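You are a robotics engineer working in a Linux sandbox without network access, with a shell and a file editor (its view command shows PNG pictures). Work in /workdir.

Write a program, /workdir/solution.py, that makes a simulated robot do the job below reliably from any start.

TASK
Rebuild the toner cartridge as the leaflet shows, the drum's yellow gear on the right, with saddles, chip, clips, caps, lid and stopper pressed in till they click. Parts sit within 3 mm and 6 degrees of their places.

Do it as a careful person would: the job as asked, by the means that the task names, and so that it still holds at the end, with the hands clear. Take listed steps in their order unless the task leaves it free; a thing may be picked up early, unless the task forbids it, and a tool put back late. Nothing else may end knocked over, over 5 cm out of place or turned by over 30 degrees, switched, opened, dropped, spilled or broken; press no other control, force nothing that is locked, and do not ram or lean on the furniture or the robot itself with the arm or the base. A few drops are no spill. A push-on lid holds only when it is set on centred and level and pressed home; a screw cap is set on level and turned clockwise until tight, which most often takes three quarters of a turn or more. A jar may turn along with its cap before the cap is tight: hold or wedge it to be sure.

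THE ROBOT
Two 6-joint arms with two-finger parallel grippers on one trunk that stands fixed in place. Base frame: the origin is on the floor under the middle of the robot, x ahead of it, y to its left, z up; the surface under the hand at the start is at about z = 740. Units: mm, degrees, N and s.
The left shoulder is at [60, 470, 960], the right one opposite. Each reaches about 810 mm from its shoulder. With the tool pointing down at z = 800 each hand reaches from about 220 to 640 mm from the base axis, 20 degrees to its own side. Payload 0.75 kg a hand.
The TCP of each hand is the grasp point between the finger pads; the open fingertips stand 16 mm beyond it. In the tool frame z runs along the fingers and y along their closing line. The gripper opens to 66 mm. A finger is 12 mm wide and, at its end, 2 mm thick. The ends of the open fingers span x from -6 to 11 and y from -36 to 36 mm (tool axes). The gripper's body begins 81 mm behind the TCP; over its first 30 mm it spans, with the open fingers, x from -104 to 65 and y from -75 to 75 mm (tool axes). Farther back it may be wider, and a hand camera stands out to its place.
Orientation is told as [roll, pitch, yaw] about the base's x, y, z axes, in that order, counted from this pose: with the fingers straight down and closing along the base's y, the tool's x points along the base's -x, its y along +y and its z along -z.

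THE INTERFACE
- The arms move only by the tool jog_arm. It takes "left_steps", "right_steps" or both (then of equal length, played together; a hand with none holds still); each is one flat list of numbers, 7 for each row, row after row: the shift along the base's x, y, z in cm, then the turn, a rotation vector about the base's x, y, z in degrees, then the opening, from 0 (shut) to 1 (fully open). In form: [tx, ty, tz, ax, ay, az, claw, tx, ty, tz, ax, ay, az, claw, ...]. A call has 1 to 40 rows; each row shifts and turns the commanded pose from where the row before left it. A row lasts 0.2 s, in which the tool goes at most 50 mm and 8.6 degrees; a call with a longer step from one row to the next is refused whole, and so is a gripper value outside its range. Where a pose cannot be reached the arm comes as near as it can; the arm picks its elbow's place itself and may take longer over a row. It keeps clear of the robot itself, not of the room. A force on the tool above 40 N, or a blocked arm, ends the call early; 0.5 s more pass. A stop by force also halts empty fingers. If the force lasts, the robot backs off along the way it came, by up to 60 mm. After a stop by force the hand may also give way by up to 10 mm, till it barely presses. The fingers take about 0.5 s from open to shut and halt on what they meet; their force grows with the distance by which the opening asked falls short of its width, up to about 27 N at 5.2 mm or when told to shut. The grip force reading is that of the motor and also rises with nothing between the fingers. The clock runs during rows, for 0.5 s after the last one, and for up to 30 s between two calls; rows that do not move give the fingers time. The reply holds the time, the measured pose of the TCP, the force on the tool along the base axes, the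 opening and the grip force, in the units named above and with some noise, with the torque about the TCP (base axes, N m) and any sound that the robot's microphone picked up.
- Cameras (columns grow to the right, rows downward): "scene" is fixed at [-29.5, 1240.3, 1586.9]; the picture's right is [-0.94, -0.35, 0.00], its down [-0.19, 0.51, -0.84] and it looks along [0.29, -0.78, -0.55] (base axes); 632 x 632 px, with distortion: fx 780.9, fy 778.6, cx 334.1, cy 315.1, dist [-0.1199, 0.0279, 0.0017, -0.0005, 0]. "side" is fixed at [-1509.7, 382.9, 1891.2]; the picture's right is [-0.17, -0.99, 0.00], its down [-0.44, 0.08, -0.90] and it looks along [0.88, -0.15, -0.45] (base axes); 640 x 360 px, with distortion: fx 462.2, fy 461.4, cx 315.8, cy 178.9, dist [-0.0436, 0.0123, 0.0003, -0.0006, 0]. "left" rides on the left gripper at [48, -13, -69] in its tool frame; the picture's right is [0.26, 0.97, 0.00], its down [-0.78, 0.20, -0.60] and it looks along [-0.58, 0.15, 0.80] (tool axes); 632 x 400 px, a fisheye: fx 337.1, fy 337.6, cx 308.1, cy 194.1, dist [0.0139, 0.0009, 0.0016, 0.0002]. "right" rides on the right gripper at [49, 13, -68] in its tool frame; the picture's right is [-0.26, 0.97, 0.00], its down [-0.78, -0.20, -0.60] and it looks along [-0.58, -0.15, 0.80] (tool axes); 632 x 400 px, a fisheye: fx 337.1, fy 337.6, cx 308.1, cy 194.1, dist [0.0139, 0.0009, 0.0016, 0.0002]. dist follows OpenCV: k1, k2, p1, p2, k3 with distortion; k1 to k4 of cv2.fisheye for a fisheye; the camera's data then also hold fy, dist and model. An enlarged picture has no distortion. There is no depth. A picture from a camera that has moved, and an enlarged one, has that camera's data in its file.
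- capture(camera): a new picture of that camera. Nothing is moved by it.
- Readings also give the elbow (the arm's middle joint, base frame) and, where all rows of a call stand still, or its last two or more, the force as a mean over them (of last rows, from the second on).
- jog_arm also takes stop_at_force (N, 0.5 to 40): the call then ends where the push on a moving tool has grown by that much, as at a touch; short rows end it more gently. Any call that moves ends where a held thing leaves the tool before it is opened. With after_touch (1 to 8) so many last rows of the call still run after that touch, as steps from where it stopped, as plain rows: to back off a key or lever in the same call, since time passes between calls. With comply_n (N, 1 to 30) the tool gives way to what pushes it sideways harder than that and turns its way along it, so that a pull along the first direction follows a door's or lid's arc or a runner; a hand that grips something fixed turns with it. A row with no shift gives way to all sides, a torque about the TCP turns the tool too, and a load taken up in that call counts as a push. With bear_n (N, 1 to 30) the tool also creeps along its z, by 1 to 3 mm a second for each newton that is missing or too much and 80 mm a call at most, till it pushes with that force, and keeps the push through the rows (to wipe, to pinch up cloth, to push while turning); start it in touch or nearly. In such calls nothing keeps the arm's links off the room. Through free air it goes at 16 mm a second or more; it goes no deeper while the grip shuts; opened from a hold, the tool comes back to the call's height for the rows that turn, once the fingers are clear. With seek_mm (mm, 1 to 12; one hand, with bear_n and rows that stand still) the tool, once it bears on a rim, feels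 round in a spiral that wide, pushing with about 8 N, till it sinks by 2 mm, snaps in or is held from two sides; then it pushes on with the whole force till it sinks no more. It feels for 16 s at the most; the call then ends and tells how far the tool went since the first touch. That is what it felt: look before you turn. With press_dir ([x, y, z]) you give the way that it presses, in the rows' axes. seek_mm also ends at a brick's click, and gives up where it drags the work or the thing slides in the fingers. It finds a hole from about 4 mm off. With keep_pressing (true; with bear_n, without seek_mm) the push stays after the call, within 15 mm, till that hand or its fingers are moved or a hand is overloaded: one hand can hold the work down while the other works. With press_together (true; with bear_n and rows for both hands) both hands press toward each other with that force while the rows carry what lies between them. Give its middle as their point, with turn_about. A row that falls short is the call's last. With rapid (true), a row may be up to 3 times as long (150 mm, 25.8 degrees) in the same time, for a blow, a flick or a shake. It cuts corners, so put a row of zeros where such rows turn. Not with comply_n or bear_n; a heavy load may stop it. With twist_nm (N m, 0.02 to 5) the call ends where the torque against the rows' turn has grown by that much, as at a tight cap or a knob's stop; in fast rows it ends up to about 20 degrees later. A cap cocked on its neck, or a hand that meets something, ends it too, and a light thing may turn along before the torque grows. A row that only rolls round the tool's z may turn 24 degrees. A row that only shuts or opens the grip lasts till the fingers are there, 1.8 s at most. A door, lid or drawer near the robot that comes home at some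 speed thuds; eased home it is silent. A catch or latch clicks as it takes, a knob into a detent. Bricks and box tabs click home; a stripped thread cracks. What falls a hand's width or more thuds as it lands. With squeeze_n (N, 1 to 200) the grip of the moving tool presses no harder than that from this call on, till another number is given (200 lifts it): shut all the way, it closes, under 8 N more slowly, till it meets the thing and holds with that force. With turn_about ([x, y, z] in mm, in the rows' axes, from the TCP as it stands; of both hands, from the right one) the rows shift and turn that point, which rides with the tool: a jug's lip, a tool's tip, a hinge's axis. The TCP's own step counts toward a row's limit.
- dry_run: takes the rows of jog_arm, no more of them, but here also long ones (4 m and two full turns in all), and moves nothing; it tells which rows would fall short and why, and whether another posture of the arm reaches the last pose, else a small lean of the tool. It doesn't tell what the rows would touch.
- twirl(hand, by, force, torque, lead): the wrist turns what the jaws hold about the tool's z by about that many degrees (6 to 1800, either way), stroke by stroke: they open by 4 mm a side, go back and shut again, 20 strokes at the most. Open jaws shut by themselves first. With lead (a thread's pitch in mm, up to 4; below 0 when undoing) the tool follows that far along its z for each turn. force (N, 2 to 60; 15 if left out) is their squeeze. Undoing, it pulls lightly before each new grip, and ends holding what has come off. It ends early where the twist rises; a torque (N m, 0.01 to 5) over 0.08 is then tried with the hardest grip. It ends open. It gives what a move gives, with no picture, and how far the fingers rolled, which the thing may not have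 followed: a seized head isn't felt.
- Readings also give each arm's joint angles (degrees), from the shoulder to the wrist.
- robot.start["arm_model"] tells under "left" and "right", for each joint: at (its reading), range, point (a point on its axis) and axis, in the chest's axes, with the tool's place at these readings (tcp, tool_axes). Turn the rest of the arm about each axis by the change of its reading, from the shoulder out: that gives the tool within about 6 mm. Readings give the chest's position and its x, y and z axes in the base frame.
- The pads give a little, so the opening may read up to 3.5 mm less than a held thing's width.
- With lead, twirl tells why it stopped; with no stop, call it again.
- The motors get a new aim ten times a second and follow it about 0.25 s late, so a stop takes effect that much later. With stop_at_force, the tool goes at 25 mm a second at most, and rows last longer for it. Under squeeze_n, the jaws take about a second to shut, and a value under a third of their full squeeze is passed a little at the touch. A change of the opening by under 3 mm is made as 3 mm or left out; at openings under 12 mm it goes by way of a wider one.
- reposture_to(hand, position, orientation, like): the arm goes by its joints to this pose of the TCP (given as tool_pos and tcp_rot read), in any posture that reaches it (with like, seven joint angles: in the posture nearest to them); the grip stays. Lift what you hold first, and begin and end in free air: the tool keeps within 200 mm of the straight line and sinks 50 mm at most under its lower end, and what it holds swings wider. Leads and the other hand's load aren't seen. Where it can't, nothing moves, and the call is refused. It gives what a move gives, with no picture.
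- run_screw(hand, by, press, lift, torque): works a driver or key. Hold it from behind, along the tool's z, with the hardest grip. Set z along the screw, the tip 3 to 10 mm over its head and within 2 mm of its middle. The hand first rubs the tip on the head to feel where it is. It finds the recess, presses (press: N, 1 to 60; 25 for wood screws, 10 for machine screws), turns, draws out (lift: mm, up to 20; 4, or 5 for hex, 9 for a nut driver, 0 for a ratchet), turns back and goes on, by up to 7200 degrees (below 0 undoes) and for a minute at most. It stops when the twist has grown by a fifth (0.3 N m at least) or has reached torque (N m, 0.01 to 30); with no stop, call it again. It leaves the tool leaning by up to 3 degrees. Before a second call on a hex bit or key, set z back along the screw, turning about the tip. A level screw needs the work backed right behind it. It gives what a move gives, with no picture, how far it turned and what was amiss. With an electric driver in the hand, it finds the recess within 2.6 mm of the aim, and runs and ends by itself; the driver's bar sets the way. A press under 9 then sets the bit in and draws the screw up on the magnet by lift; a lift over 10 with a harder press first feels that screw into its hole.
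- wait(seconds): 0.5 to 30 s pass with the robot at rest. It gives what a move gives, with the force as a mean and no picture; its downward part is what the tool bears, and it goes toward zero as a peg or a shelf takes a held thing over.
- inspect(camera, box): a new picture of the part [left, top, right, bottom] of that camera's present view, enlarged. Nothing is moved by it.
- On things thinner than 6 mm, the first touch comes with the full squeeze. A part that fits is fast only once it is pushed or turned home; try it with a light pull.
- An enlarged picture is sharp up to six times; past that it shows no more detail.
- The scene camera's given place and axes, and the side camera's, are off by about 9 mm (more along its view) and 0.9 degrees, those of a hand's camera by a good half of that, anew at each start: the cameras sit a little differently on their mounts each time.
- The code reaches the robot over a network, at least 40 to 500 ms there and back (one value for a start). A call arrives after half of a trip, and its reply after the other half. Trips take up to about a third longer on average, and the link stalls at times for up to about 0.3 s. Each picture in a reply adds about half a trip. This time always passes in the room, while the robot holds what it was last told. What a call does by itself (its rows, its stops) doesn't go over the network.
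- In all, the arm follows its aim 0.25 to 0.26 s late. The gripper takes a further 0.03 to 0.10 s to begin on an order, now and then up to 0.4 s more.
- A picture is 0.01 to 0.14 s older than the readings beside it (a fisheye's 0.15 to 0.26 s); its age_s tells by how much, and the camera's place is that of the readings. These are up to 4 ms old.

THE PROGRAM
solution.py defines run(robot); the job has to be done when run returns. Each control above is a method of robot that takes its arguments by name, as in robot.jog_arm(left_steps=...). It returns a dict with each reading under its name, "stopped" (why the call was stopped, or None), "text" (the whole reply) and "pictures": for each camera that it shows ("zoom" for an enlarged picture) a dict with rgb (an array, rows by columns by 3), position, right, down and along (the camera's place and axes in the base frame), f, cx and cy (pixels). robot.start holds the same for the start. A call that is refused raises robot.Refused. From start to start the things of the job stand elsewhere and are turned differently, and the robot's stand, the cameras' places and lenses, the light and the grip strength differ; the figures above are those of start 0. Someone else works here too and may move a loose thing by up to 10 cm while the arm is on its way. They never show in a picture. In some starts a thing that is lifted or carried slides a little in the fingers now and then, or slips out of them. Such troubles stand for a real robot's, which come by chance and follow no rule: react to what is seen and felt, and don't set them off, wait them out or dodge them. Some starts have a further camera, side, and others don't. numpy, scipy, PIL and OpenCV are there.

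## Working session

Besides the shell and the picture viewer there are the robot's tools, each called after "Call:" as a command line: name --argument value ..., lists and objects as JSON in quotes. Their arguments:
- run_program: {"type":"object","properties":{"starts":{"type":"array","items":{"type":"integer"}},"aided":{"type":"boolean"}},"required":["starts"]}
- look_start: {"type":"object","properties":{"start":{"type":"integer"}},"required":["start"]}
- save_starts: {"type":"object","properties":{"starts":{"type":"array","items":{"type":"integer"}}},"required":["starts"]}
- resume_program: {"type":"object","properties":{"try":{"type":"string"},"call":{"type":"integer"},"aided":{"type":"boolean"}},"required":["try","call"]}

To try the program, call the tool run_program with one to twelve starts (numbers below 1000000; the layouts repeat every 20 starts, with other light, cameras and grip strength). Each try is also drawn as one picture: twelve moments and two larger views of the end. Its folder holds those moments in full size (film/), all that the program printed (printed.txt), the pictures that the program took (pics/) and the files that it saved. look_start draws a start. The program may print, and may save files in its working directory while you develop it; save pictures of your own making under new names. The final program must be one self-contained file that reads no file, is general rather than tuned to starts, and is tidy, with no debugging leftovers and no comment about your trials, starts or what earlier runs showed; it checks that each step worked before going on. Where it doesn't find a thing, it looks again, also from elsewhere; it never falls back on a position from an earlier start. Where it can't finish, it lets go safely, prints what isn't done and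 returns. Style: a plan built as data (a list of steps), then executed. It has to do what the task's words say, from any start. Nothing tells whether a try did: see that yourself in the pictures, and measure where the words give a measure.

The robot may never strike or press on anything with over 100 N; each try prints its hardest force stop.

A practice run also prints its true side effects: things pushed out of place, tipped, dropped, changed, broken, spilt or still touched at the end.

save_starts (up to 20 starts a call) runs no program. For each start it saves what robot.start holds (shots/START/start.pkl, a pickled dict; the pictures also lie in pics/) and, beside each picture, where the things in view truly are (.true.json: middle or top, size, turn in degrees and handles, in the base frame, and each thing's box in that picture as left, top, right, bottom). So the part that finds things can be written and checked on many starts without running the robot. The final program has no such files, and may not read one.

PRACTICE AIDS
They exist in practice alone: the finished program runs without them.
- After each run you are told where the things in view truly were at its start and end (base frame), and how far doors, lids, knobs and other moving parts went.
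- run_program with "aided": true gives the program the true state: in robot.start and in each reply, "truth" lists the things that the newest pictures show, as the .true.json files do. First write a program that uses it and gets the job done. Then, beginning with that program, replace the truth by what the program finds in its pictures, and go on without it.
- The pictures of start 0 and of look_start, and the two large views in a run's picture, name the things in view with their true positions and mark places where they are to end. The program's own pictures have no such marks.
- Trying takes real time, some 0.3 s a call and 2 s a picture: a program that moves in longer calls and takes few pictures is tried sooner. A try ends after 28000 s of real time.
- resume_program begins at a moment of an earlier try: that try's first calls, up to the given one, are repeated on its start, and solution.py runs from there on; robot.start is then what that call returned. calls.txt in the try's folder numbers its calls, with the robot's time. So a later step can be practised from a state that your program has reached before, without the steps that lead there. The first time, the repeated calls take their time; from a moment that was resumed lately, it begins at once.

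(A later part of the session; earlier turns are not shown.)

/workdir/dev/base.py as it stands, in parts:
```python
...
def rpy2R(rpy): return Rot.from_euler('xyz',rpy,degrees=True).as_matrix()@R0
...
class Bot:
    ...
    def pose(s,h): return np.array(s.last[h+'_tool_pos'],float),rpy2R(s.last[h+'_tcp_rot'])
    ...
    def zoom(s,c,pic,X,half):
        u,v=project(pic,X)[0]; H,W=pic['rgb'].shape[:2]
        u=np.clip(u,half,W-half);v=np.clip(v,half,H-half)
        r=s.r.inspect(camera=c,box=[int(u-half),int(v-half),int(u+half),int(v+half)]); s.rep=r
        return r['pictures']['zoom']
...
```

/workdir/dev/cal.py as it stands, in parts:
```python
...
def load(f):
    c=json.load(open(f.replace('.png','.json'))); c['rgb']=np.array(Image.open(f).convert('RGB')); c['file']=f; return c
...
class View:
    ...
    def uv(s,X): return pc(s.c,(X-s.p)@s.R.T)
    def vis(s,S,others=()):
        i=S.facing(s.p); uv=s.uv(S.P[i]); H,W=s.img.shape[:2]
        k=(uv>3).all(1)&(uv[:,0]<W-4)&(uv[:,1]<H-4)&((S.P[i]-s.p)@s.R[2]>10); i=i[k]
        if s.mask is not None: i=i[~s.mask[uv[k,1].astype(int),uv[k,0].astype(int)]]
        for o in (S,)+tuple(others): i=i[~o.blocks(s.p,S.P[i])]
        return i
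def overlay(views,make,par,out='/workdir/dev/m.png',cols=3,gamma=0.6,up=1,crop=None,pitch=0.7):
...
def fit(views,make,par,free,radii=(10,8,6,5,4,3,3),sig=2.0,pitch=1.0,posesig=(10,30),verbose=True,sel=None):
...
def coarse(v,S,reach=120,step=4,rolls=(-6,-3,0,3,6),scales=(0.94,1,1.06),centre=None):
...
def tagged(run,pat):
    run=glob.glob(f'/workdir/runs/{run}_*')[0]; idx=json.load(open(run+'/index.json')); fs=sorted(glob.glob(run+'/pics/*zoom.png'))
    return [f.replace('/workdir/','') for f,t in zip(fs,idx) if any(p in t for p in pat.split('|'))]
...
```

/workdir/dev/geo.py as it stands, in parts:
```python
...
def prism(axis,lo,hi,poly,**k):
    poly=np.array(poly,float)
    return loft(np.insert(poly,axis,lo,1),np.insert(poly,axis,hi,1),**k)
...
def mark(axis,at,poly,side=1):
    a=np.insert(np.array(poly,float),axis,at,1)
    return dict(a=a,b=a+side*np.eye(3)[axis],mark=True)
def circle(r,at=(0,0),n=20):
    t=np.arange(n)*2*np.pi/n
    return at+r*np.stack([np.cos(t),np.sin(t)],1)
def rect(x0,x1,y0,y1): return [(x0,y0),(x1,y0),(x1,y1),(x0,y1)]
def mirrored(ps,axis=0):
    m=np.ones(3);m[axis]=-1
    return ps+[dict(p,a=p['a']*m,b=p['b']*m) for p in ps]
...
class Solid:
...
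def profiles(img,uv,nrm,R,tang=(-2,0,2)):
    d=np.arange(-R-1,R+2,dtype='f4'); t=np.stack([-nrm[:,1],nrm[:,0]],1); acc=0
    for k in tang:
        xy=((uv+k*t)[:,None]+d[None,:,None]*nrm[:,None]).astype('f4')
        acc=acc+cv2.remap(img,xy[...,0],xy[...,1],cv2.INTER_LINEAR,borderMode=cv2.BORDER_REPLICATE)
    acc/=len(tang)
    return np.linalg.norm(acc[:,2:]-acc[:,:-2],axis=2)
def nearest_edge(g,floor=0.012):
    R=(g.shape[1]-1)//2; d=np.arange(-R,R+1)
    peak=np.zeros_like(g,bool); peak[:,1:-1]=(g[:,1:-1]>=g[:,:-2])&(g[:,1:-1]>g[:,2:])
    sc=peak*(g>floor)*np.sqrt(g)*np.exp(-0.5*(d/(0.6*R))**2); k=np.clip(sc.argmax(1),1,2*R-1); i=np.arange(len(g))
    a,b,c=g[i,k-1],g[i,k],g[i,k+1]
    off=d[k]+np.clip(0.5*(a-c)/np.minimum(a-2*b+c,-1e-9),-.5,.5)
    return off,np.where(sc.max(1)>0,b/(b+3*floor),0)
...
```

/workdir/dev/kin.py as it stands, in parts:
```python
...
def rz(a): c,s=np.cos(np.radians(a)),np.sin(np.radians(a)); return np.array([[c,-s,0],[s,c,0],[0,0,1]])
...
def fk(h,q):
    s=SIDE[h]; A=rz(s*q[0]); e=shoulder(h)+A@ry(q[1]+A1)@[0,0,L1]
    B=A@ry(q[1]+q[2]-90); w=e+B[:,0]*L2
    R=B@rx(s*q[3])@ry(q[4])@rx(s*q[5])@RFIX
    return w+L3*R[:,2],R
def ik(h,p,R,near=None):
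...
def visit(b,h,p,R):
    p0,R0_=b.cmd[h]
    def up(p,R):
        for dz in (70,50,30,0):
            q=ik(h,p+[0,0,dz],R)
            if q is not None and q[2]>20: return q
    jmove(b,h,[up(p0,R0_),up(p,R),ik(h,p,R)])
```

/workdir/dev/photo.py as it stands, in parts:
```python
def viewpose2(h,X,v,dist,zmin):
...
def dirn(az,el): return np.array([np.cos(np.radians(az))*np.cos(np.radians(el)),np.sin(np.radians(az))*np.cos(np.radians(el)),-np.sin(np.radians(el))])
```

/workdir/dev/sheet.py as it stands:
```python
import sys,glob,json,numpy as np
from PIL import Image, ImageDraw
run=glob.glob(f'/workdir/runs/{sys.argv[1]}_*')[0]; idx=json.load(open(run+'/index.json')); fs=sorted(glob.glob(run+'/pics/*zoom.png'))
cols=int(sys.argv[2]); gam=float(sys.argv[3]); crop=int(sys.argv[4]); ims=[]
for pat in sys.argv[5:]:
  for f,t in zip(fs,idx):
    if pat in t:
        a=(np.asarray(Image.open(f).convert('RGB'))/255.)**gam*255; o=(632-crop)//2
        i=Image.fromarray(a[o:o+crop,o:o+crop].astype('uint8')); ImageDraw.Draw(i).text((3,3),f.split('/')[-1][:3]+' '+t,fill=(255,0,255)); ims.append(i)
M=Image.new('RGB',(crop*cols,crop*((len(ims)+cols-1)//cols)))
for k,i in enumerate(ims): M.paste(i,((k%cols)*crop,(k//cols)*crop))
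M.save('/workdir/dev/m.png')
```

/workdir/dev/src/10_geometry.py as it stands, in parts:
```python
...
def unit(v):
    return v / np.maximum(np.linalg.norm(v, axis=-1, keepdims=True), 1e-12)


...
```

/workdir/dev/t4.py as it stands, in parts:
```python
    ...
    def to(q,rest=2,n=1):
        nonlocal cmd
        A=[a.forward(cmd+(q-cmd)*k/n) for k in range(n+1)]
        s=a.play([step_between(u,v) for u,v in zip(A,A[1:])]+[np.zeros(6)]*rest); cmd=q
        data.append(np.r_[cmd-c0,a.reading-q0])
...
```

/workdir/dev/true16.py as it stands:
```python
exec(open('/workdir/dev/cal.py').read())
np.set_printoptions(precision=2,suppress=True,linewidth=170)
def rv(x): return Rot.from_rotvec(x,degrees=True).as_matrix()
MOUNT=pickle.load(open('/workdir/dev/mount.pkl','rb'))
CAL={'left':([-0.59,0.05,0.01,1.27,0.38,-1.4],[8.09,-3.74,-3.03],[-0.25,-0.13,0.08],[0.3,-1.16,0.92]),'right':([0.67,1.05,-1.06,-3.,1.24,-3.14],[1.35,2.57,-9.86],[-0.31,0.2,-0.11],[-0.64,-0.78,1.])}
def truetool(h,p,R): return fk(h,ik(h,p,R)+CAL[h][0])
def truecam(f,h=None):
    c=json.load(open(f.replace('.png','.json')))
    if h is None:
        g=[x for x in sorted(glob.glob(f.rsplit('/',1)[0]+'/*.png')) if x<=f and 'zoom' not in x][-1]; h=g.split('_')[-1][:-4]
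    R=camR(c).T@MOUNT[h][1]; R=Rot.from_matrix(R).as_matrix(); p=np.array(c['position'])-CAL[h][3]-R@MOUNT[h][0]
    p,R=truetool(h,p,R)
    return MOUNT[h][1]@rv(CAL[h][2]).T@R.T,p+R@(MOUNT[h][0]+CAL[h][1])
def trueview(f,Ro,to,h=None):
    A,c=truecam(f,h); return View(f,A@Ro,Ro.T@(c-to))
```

View /workdir/dev/m.png

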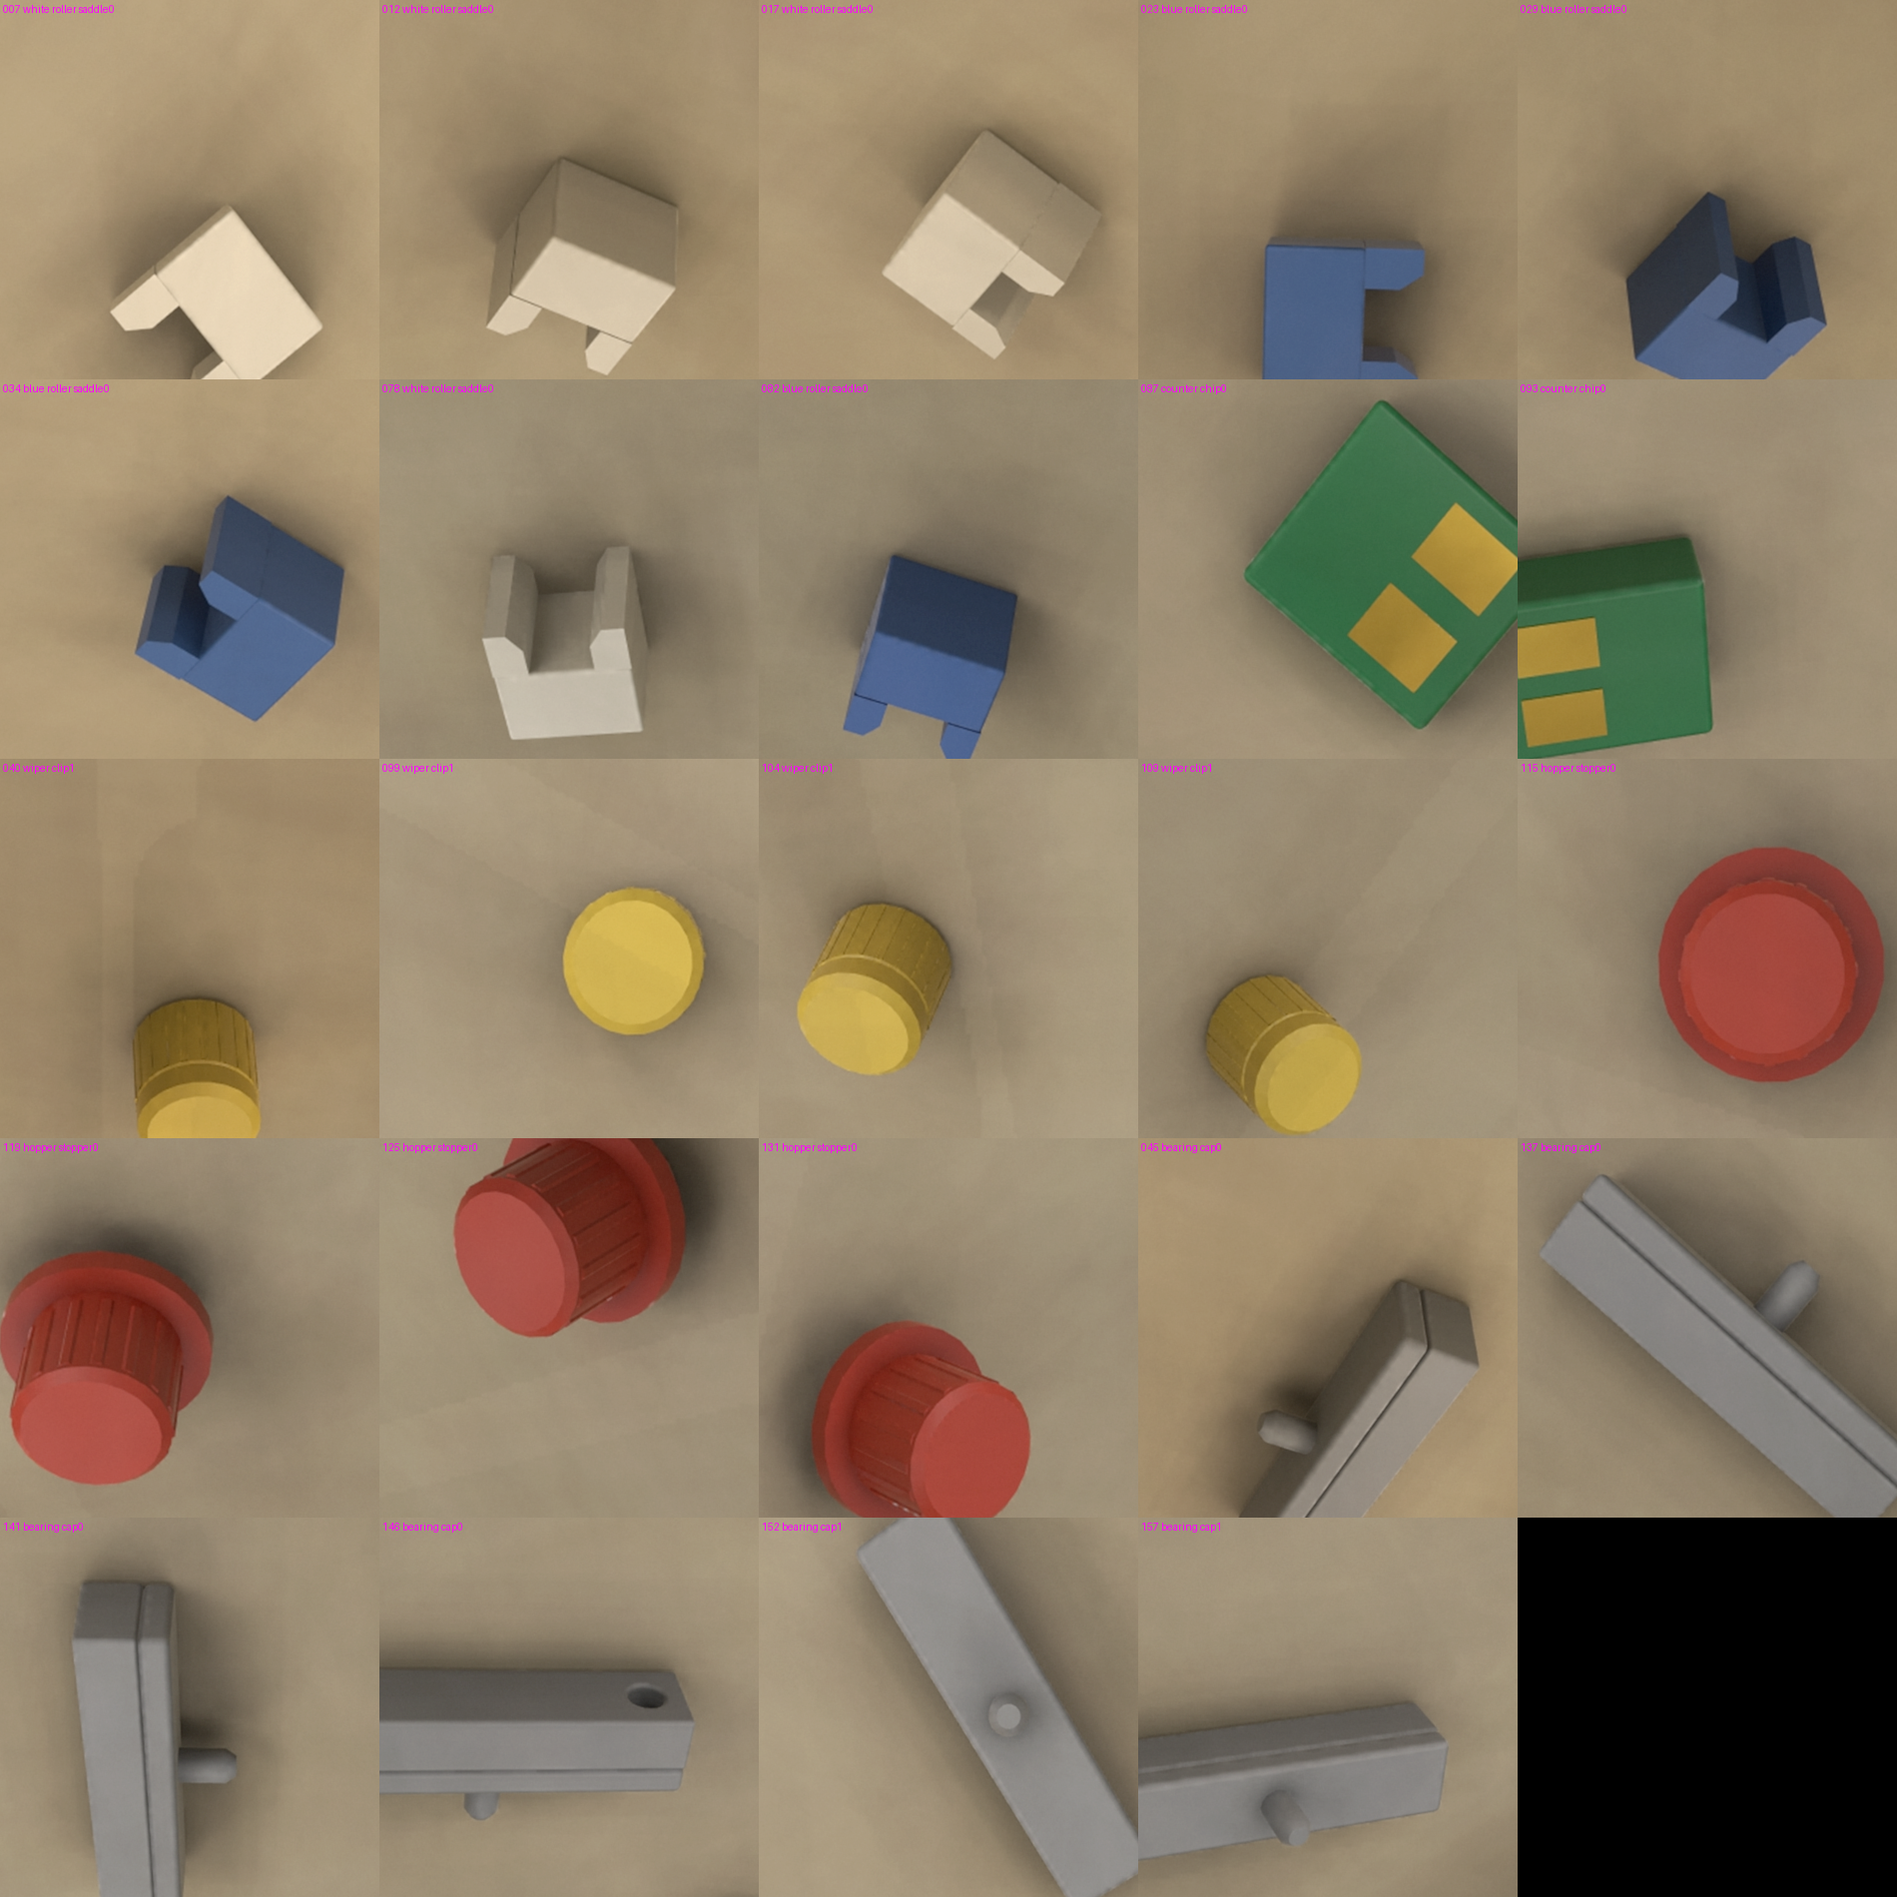

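```bash
cd /workdir; cat > dev/fsmall.py <<'EOF'
exec(open('/workdir/dev/true16.py').read())
TH=json.load(open('shots/16/pics/000_scene.true.json'))['things']
def quality(v,S,tol=1.5):
    i=v.vis(S);P=S.P[i];uv=v.uv(P);t=unit(v.uv(P+0.05*S.T[i])-uv);off,w=nearest_edge(profiles(v.img,uv,np.stack([-t[:,1],t[:,0]],1),6))
    return np.mean((np.abs(off)<tol)*w)
def G(p): return type('P',(),p)
def saddle(p):
    g=G(p); return [box(-g.w,g.w,-g.l,g.l,0,g.b)]+mirrored([prism(0,-g.w2,g.w2,[(g.s,g.b),(g.l2,g.b),(g.l2,g.h),(g.t,g.h),(g.s,g.c)])],1)
def chip(p):
    g=G(p); return [box(-g.w,g.w,-g.t,g.t,0,g.h)]+mirrored([mark(1,-g.t-0.1,rect(g.a,g.b,g.c,g.d),-1)])
def clip(p):
    g=G(p); return [rod(2,0,g.a,g.r),rod(2,g.a,g.b,g.r1),rod(2,g.b,g.h,g.r1,r2=g.r2)]
def stopper(p):
    g=G(p); return [rod(2,0,g.a,g.r0),rod(2,g.a,g.b,g.r1),rod(2,g.b,g.c,g.r2),rod(2,g.c,g.h,g.r2,r2=g.r3)]
def cap(p):
    g=G(p); return [box(-g.w,g.w,-g.l,g.l,0,g.b),rod(2,g.b,g.c,g.r,(0,g.py),n=12),rod(2,g.c,g.h,g.r,(0,g.py),g.r2,12)]+mirrored([mark(0,g.w+.05,[(-g.l,g.gz),(g.l,g.gz)])])+mirrored([mark(2,-.05,circle(g.hr,(0,g.hy),12),-1)],1)
J={'saddle':(saddle,dict(w=6,l=7,b=9,w2=6,s=3.3,l2=7,h=15,t=5,c=13),['w','h'],[('white roller saddle',0),('blue roller saddle',0)]),
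'chip':(chip,dict(w=10,t=4,h=22,a=1,b=7,c=12,d=19.5),['w'],[('counter chip',0)]),
'clip':(clip,dict(a=9,r=6.4,b=12,r1=6.5,h=13,r2=5.5),['h'],[('wiper clip',1)]),
'stopper':(stopper,dict(a=6,r0=6,b=9,r1=11,c=20,r2=8,h=21,r3=7),['h','r0'],[('hopper stopper',0)]),
'cap':(cap,dict(w=6,l=26,b=12,c=18,r=2,h=20,r2=1.3,py=0,gz=8.5,hr=2.4,hy=20.5),['l'],[('bearing cap',0),('bearing cap',1)])}
allv=[];OUT={}
for key,(make,par,fixed,items) in J.items():
    S=Solid(make(par),1.0); mid=(S.V.min(0)+S.V.max(0))/2; views=[]
    for name,k in items:
        t=[t for t in TH if t['name']==name][k]; fs=tagged('008',name+str(k)); best=None
        rests=[np.eye(3)] if t['tilt']==0 else [rx(-90)] if key=='chip' else [ry(90)]
        for rest in rests:
          for a in (range(0,360,90) if key not in('clip','stopper') else [0]):
            Ro=rz(t['yaw']+a)@rest; to=np.array(t['centre'])-Ro@mid; to[2]=740-(S.V@Ro.T)[:,2].min()
            vs=[trueview(f,Ro,to) for f in fs]
            for v in vs: coarse(v,S,reach=40,rolls=(0,),scales=(1,))
            fit(vs,make,par,[],radii=(12,8,6),verbose=False,posesig=(.3,1)); q=np.mean([quality(v,S,3) for v in vs])
            if best is None or q>best[0]: best=(q,a,vs)
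        print(name,best[:2]); views+=best[2]
    par=fit(views,make,par,[k for k in par if k not in fixed],radii=(16,14,12,10,8,6,5,4,3),pitch=.5,posesig=(.15,.3))
    OUT[key]=par; overlay(views[:4]+views[:1]*(4-len(views[:4])),make,par,out=f'dev/m_{key}.png',cols=4,up=0.55,crop='auto',gamma=.8,pitch=.4)
Image.fromarray(np.concatenate([np.array(Image.open(f'dev/m_{k}.png')) for k in J])).save('dev/m.png'); pickle.dump(OUT,open('dev/small.pkl','wb'))
EOF
export OMP_NUM_THREADS=1 OPENBLAS_NUM_THREADS=1; time python3 dev/fsmall.py; rm dev/m_*.png
```

```text
white roller saddle (np.float32(0.6652299), 180)
blue roller saddle (np.float32(0.6941373), 180)
median res 0.31 inl 0.79
l=7.01, b=9.50, w2=6.11, s=3.38, l2=7.11, t=4.84, c=12.85
counter chip (np.float32(0.52900666), 180)
median res 0.19 inl 0.85
t=3.91, h=22.02, a=1.45, b=7.65, c=10.94, d=19.17
wiper clip (np.float32(0.69624966), 0)
median res 0.26 inl 0.89
a=8.95, r=6.53, b=11.93, r1=6.49, r2=5.49
hopper stopper (np.float32(0.5856333), 0)
median res 0.35 inl 0.85
a=6.04, b=8.54, r1=11.01, c=19.95, r2=8.04, r3=7.03
bearing cap (np.float32(0.6241975), 0)
bearing cap (np.float32(0.60013306), 180)
median res 0.41 inl 0.75
w=5.91, b=11.69, c=19.20, r=2.39, h=19.89, r2=1.48, py=0.01, gz=7.79, hr=2.94, hy=20.69
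real	0m6.465s
user	0m6.307s
sys	0m0.152s
```

View /workdir/dev/m.png

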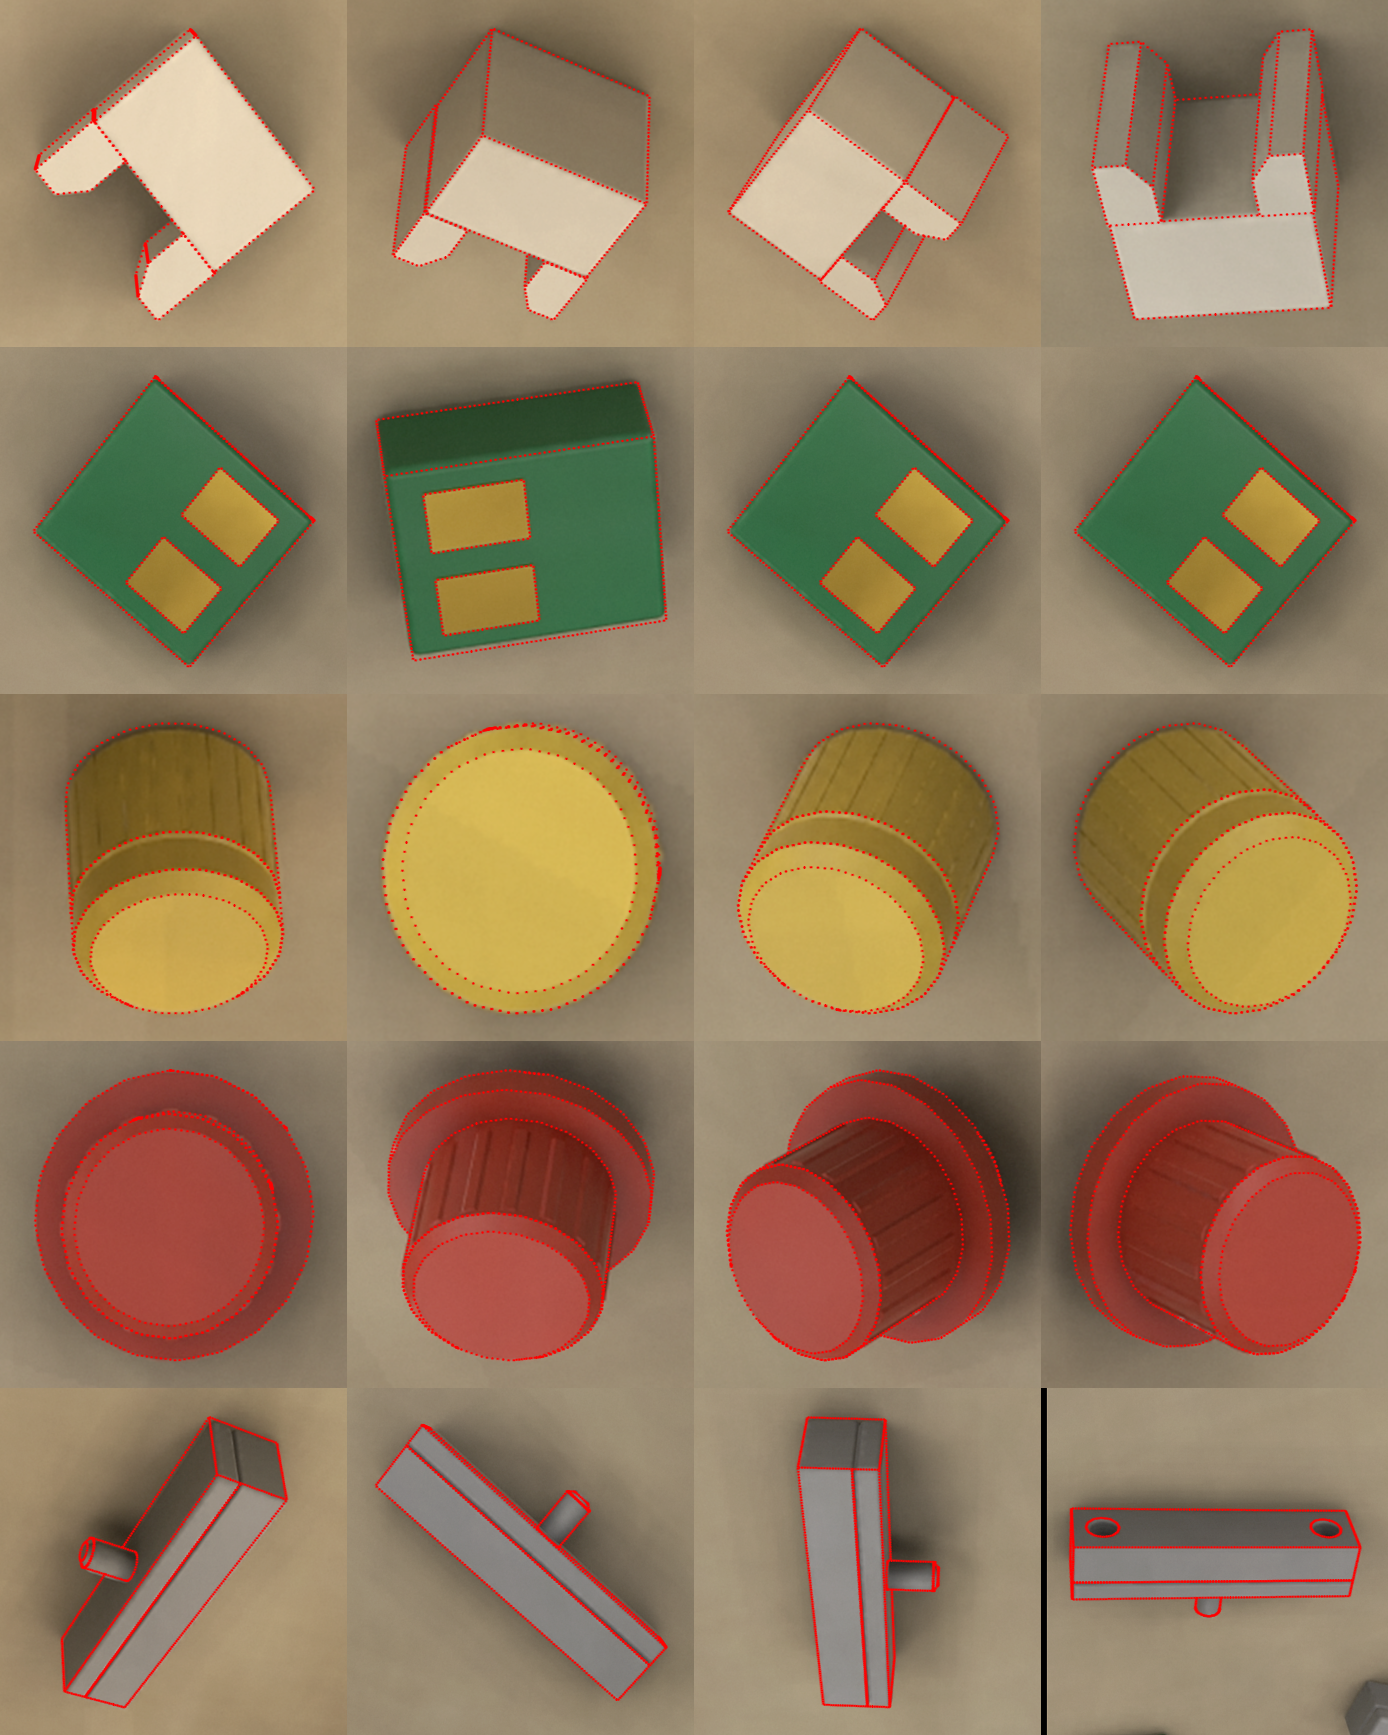

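```bash
cd /workdir; python3 dev/sheet.py 009 4 0.8 480 "roller" auger "imaging drum"
```

```text
(no output)
```

View /workdir/dev/m.png

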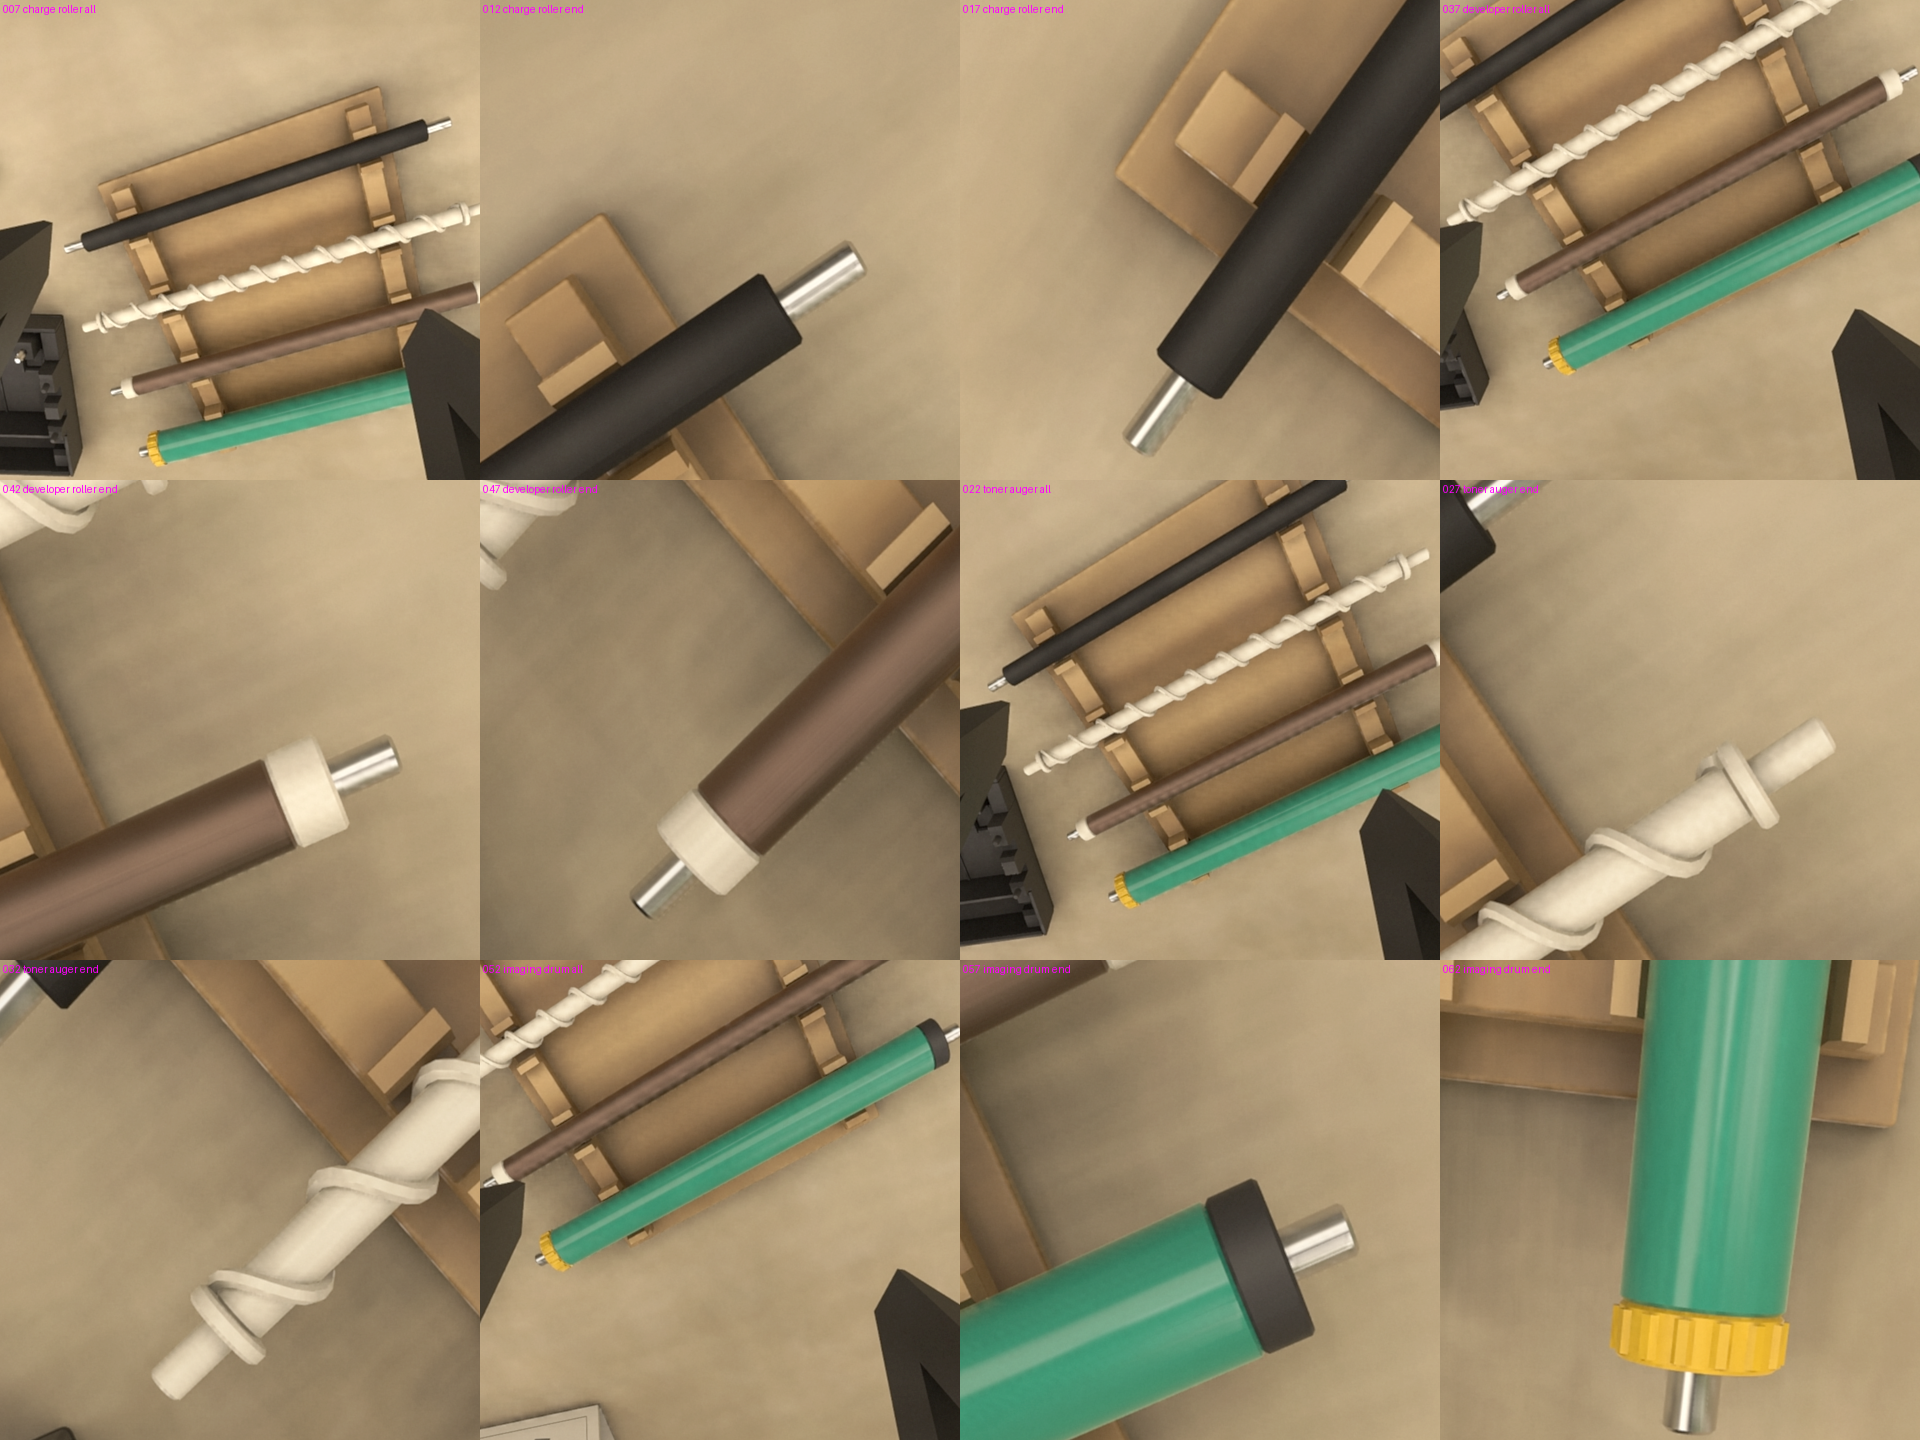

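```bash
cd /workdir; cat > dev/t5.py <<'EOF'
CAL={'left':([-0.59,0.05,0.01,1.27,0.38,-1.4],[8.09,-3.74,-3.03]),'right':([0.67,1.05,-1.06,-3.,1.24,-3.14],[1.35,2.57,-9.86])}
def run(robot):
    b=Bot(robot); h='right'; index=[]
    visit(b,'left',np.array([280,470,980.]),rpy2R([0,0,0]))
    for name,c,yaw,L in (('wiper',(341,-397,746),29,112),('cover',(503,-320,746),-90,122),('lid',(574,-284,752),87,110)):
        ax=rz(yaw)[:,0]
        for s,half in ((-1,65),(0,65),(1,65),(0,195)):
            X=np.array(c)+ax*L*s
            for az,el in (((0,88),(90,50),(-90,50),(90,25),(-90,25),(0,30),(180,30)) if s else ((0,88),(90,45),(-90,45))):
                r=viewpose2(h,X,dirn(yaw+az,el),(150 if el>40 else 190) if half<100 else 260,790)
                if r is None: continue
                visit(b,h,r[1],r[2]); robot.wait(seconds=0.5); pic=b.cap(h)
                p,R=b.pose(h); pt,Rt=fk(h,ik(h,p,R)+CAL[h][0]); Xr=p+R@(Rt.T@(X-pt)-CAL[h][1])
                b.zoom(h,pic,Xr,half); index.append(f'{name} {s} {az} {el} {half}')
    json.dump(index,open('index.json','w'))
EOF
cat dev/base.py dev/kin.py dev/photo.py dev/t5.py > solution.py
cat > dev/froll.py <<'EOF'
exec(open('/workdir/dev/fsmall.py').read().split("def saddle")[0])
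def charge(p):
    g=G(p); return [rod(0,-g.a,g.a,g.r),rod(0,-g.L,g.L,g.s,n=12)]
def dev(p):
    g=G(p); return [rod(0,-g.a,g.a,g.r),rod(0,-g.L,g.L,g.s,n=12)]+mirrored([rod(0,g.a,g.b,g.r1)])
def auger(p):
    g=G(p); return [rod(0,-g.a,g.a,g.r),rod(0,-g.L,g.L,g.s,n=12)]+mirrored([rod(0,g.a,g.b,g.r1)])
def drum(p):
    g=G(p); return [rod(0,-g.a,g.a2,g.r),rod(0,-g.L,g.L,g.s,n=12),rod(0,-g.b,-g.a,g.r1),rod(0,g.a2,g.b2,g.r2)]
J={'charge roller':(charge,dict(a=100,r=6,L=114,s=3)),'developer roller':(dev,dict(a=112,r=7,L=131,s=3,b=120,r1=7)),'toner auger':(auger,dict(a=113,r=5,L=127,s=3,b=116,r1=7)),'imaging drum':(drum,dict(a=113,a2=113,r=12,L=131,s=4,b=120,b2=120,r1=12,r2=12.5))}
for key,(make,par) in J.items():
    S=Solid(make(par),1.0); t=[t for t in TH if t['name']==key][0]; fs=tagged('009',key)
    Ro=rz(t['yaw']); views=[trueview(f,Ro,np.array(t['centre'])) for f in fs]
    for v in views: coarse(v,S,reach=16,rolls=(0,),scales=(1,))
    par=fit(views,make,par,[k for k in par if k!='L'],radii=(16,14,12,10,8,6,5,4,3),pitch=.5,posesig=(.05,.2))
    overlay(views,make,par,out=f'dev/m_{key}.png',cols=3,up=0.6,gamma=.8,pitch=.6)
Image.fromarray(np.concatenate([np.array(Image.open(f'dev/m_{k}.png')) for k in J])).save('dev/m.png')
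EOF
export OMP_NUM_THREADS=1 OPENBLAS_NUM_THREADS=1; python3 dev/froll.py; rm dev/m_*.png
```

```text
median res 0.2 inl 0.87
a=100.68, r=5.98, s=0.12
median res 0.19 inl 0.84
a=113.14, r=6.94, s=1.08, b=121.26, r1=6.70
median res 0.41 inl 0.71
a=112.42, r=4.61, s=2.90, b=115.51, r1=6.07
median res 0.41 inl 0.81
a=112.92, a2=113.11, r=12.05, s=3.96, b=121.43, b2=121.19, r1=12.01, r2=11.36
```

View /workdir/dev/m.png

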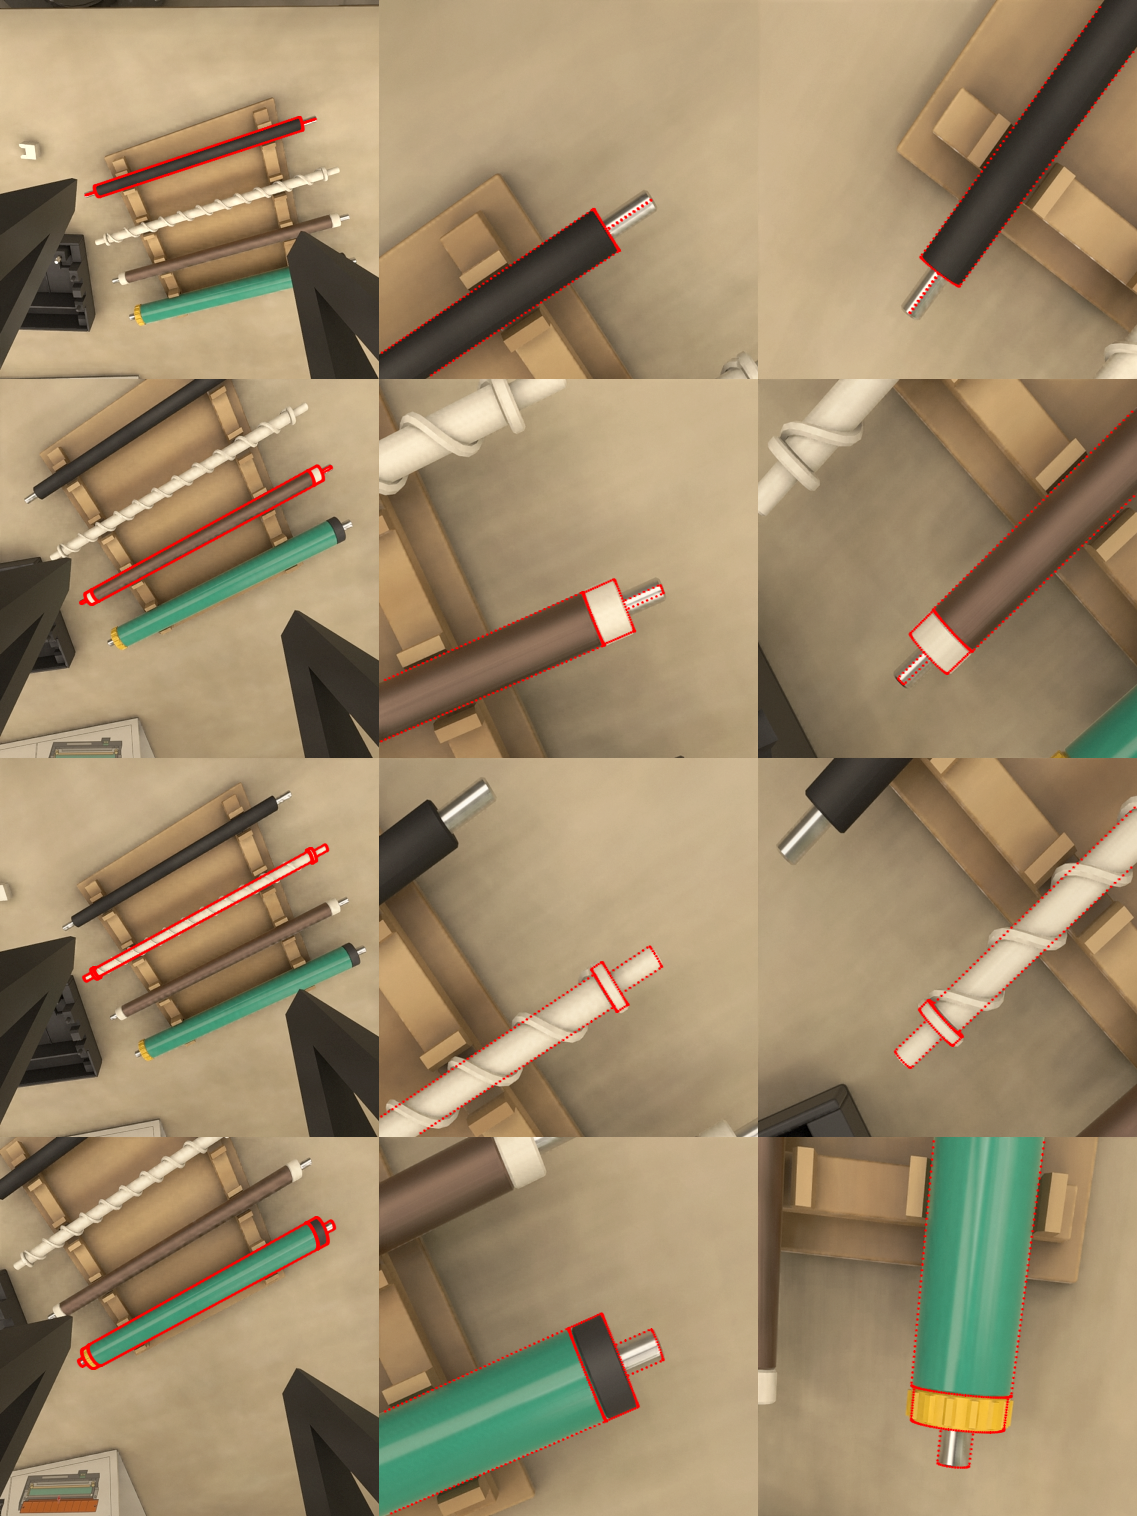

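Call:
run_program --starts '[16]'

```text
start 16: the program ran to its end; ended at 558 s after 179 calls; force stops 0; side effects: none; picture: runs/018_start16/film.png
truly, at the start (base frame, mm): cartridge shell middle [452.0, 20.0, 763.0], turned -91.0 degrees; charge roller middle [311.0, 276.0, 762.0], turned -71.0 degrees; toner auger middle [360.0, 292.0, 763.0], turned -71.0 degrees; developer roller middle [409.0, 309.0, 763.0], turned -71.0 degrees; imaging drum middle [459.0, 326.0, 768.0], turned -71.0 degrees; drum wiper middle [341.0, -397.0, 746.0], turned 29.0 degrees; drum cover middle [503.0, -320.0, 745.0], turned -90.0 degrees; white roller saddle middle [307.0, 114.0, 746.0], turned 85.0 degrees; wiper clip middle [423.0, -208.0, 746.0], turned 97.0 degrees; bearing cap middle [318.0, -42.0, 746.0], turned 168.0 degrees; blue roller saddle middle [332.0, 46.0, 746.0], turned -117.0 degrees; wiper clip middle [345.0, -162.0, 746.0], turned 109.0 degrees; bearing cap middle [258.0, -93.0, 750.0], turned -28.0 degrees; counter chip middle [262.0, -16.0, 744.0], turned 178.0 degrees; hopper lid middle [574.0, -284.0, 750.0], turned 87.0 degrees; hopper stopper middle [335.0, -242.0, 750.0], turned -112.0 degrees
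truly, at the end (base frame, mm): cartridge shell middle [452.0, 20.0, 763.0], turned -91.0 degrees; charge roller middle [311.0, 276.0, 762.0], turned -71.0 degrees; toner auger middle [360.0, 292.0, 763.0], turned -71.0 degrees; developer roller middle [409.0, 309.0, 763.0], turned -71.0 degrees; imaging drum middle [459.0, 326.0, 768.0], turned -71.0 degrees; drum wiper middle [341.0, -397.0, 746.0], turned 29.0 degrees; drum cover middle [503.0, -320.0, 745.0], turned -90.0 degrees; white roller saddle middle [307.0, 114.0, 746.0], turned 85.0 degrees; wiper clip middle [423.0, -208.0, 746.0], turned 97.0 degrees; bearing cap middle [318.0, -42.0, 746.0], turned 168.0 degrees; blue roller saddle middle [332.0, 46.0, 746.0], turned -117.0 degrees; wiper clip middle [345.0, -162.0, 746.0], turned 109.0 degrees; bearing cap middle [258.0, -93.0, 750.0], turned -28.0 degrees; counter chip middle [262.0, -16.0, 744.0], turned 178.0 degrees; hopper lid middle [574.0, -284.0, 750.0], turned 87.0 degrees; hopper stopper middle [335.0, -242.0, 750.0], turned -112.0 degrees
```

```bash
cd /workdir; cat runs/018_start16/index.json; python3 dev/sheet.py 018 5 0.8 400 wiper
```

```text
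["wiper -1 0 88 65", "wiper -1 90 25 65", "wiper -1 180 30 65", "wiper 0 0 88 65", "wiper 0 -90 45 65", "wiper 1 0 88 65", "wiper 1 90 50 65", "wiper 1 -90 50 65", "wiper 1 90 25 65", "wiper 1 -90 25 65", "wiper 1 0 30 65", "wiper 0 0 88 195", "wiper 0 90 45 195", "wiper 0 -90 45 195", "cover -1 0 88 65", "cover -1 90 50 65", "cover -1 90 25 65", "cover -1 180 30 65", "cover 0 0 88 65", "cover 0 90 45 65", "cover 1 0 88 65", "cover 1 90 50 65", "cover 1 90 25 65", "cover 1 0 30 65", "cover 1 180 30 65", "cover 0 0 88 195", "cover 0 90 45 195", "lid -1 0 88 65", "lid -1 -90 50 65", "lid -1 -90 25 65", "lid 0 0 88 65", "lid 0 -90 45 65", "lid 1 0 88 65", "lid 1 -90 25 65", "lid 0 0 88 195", "lid 0 -90 45 195"]
```

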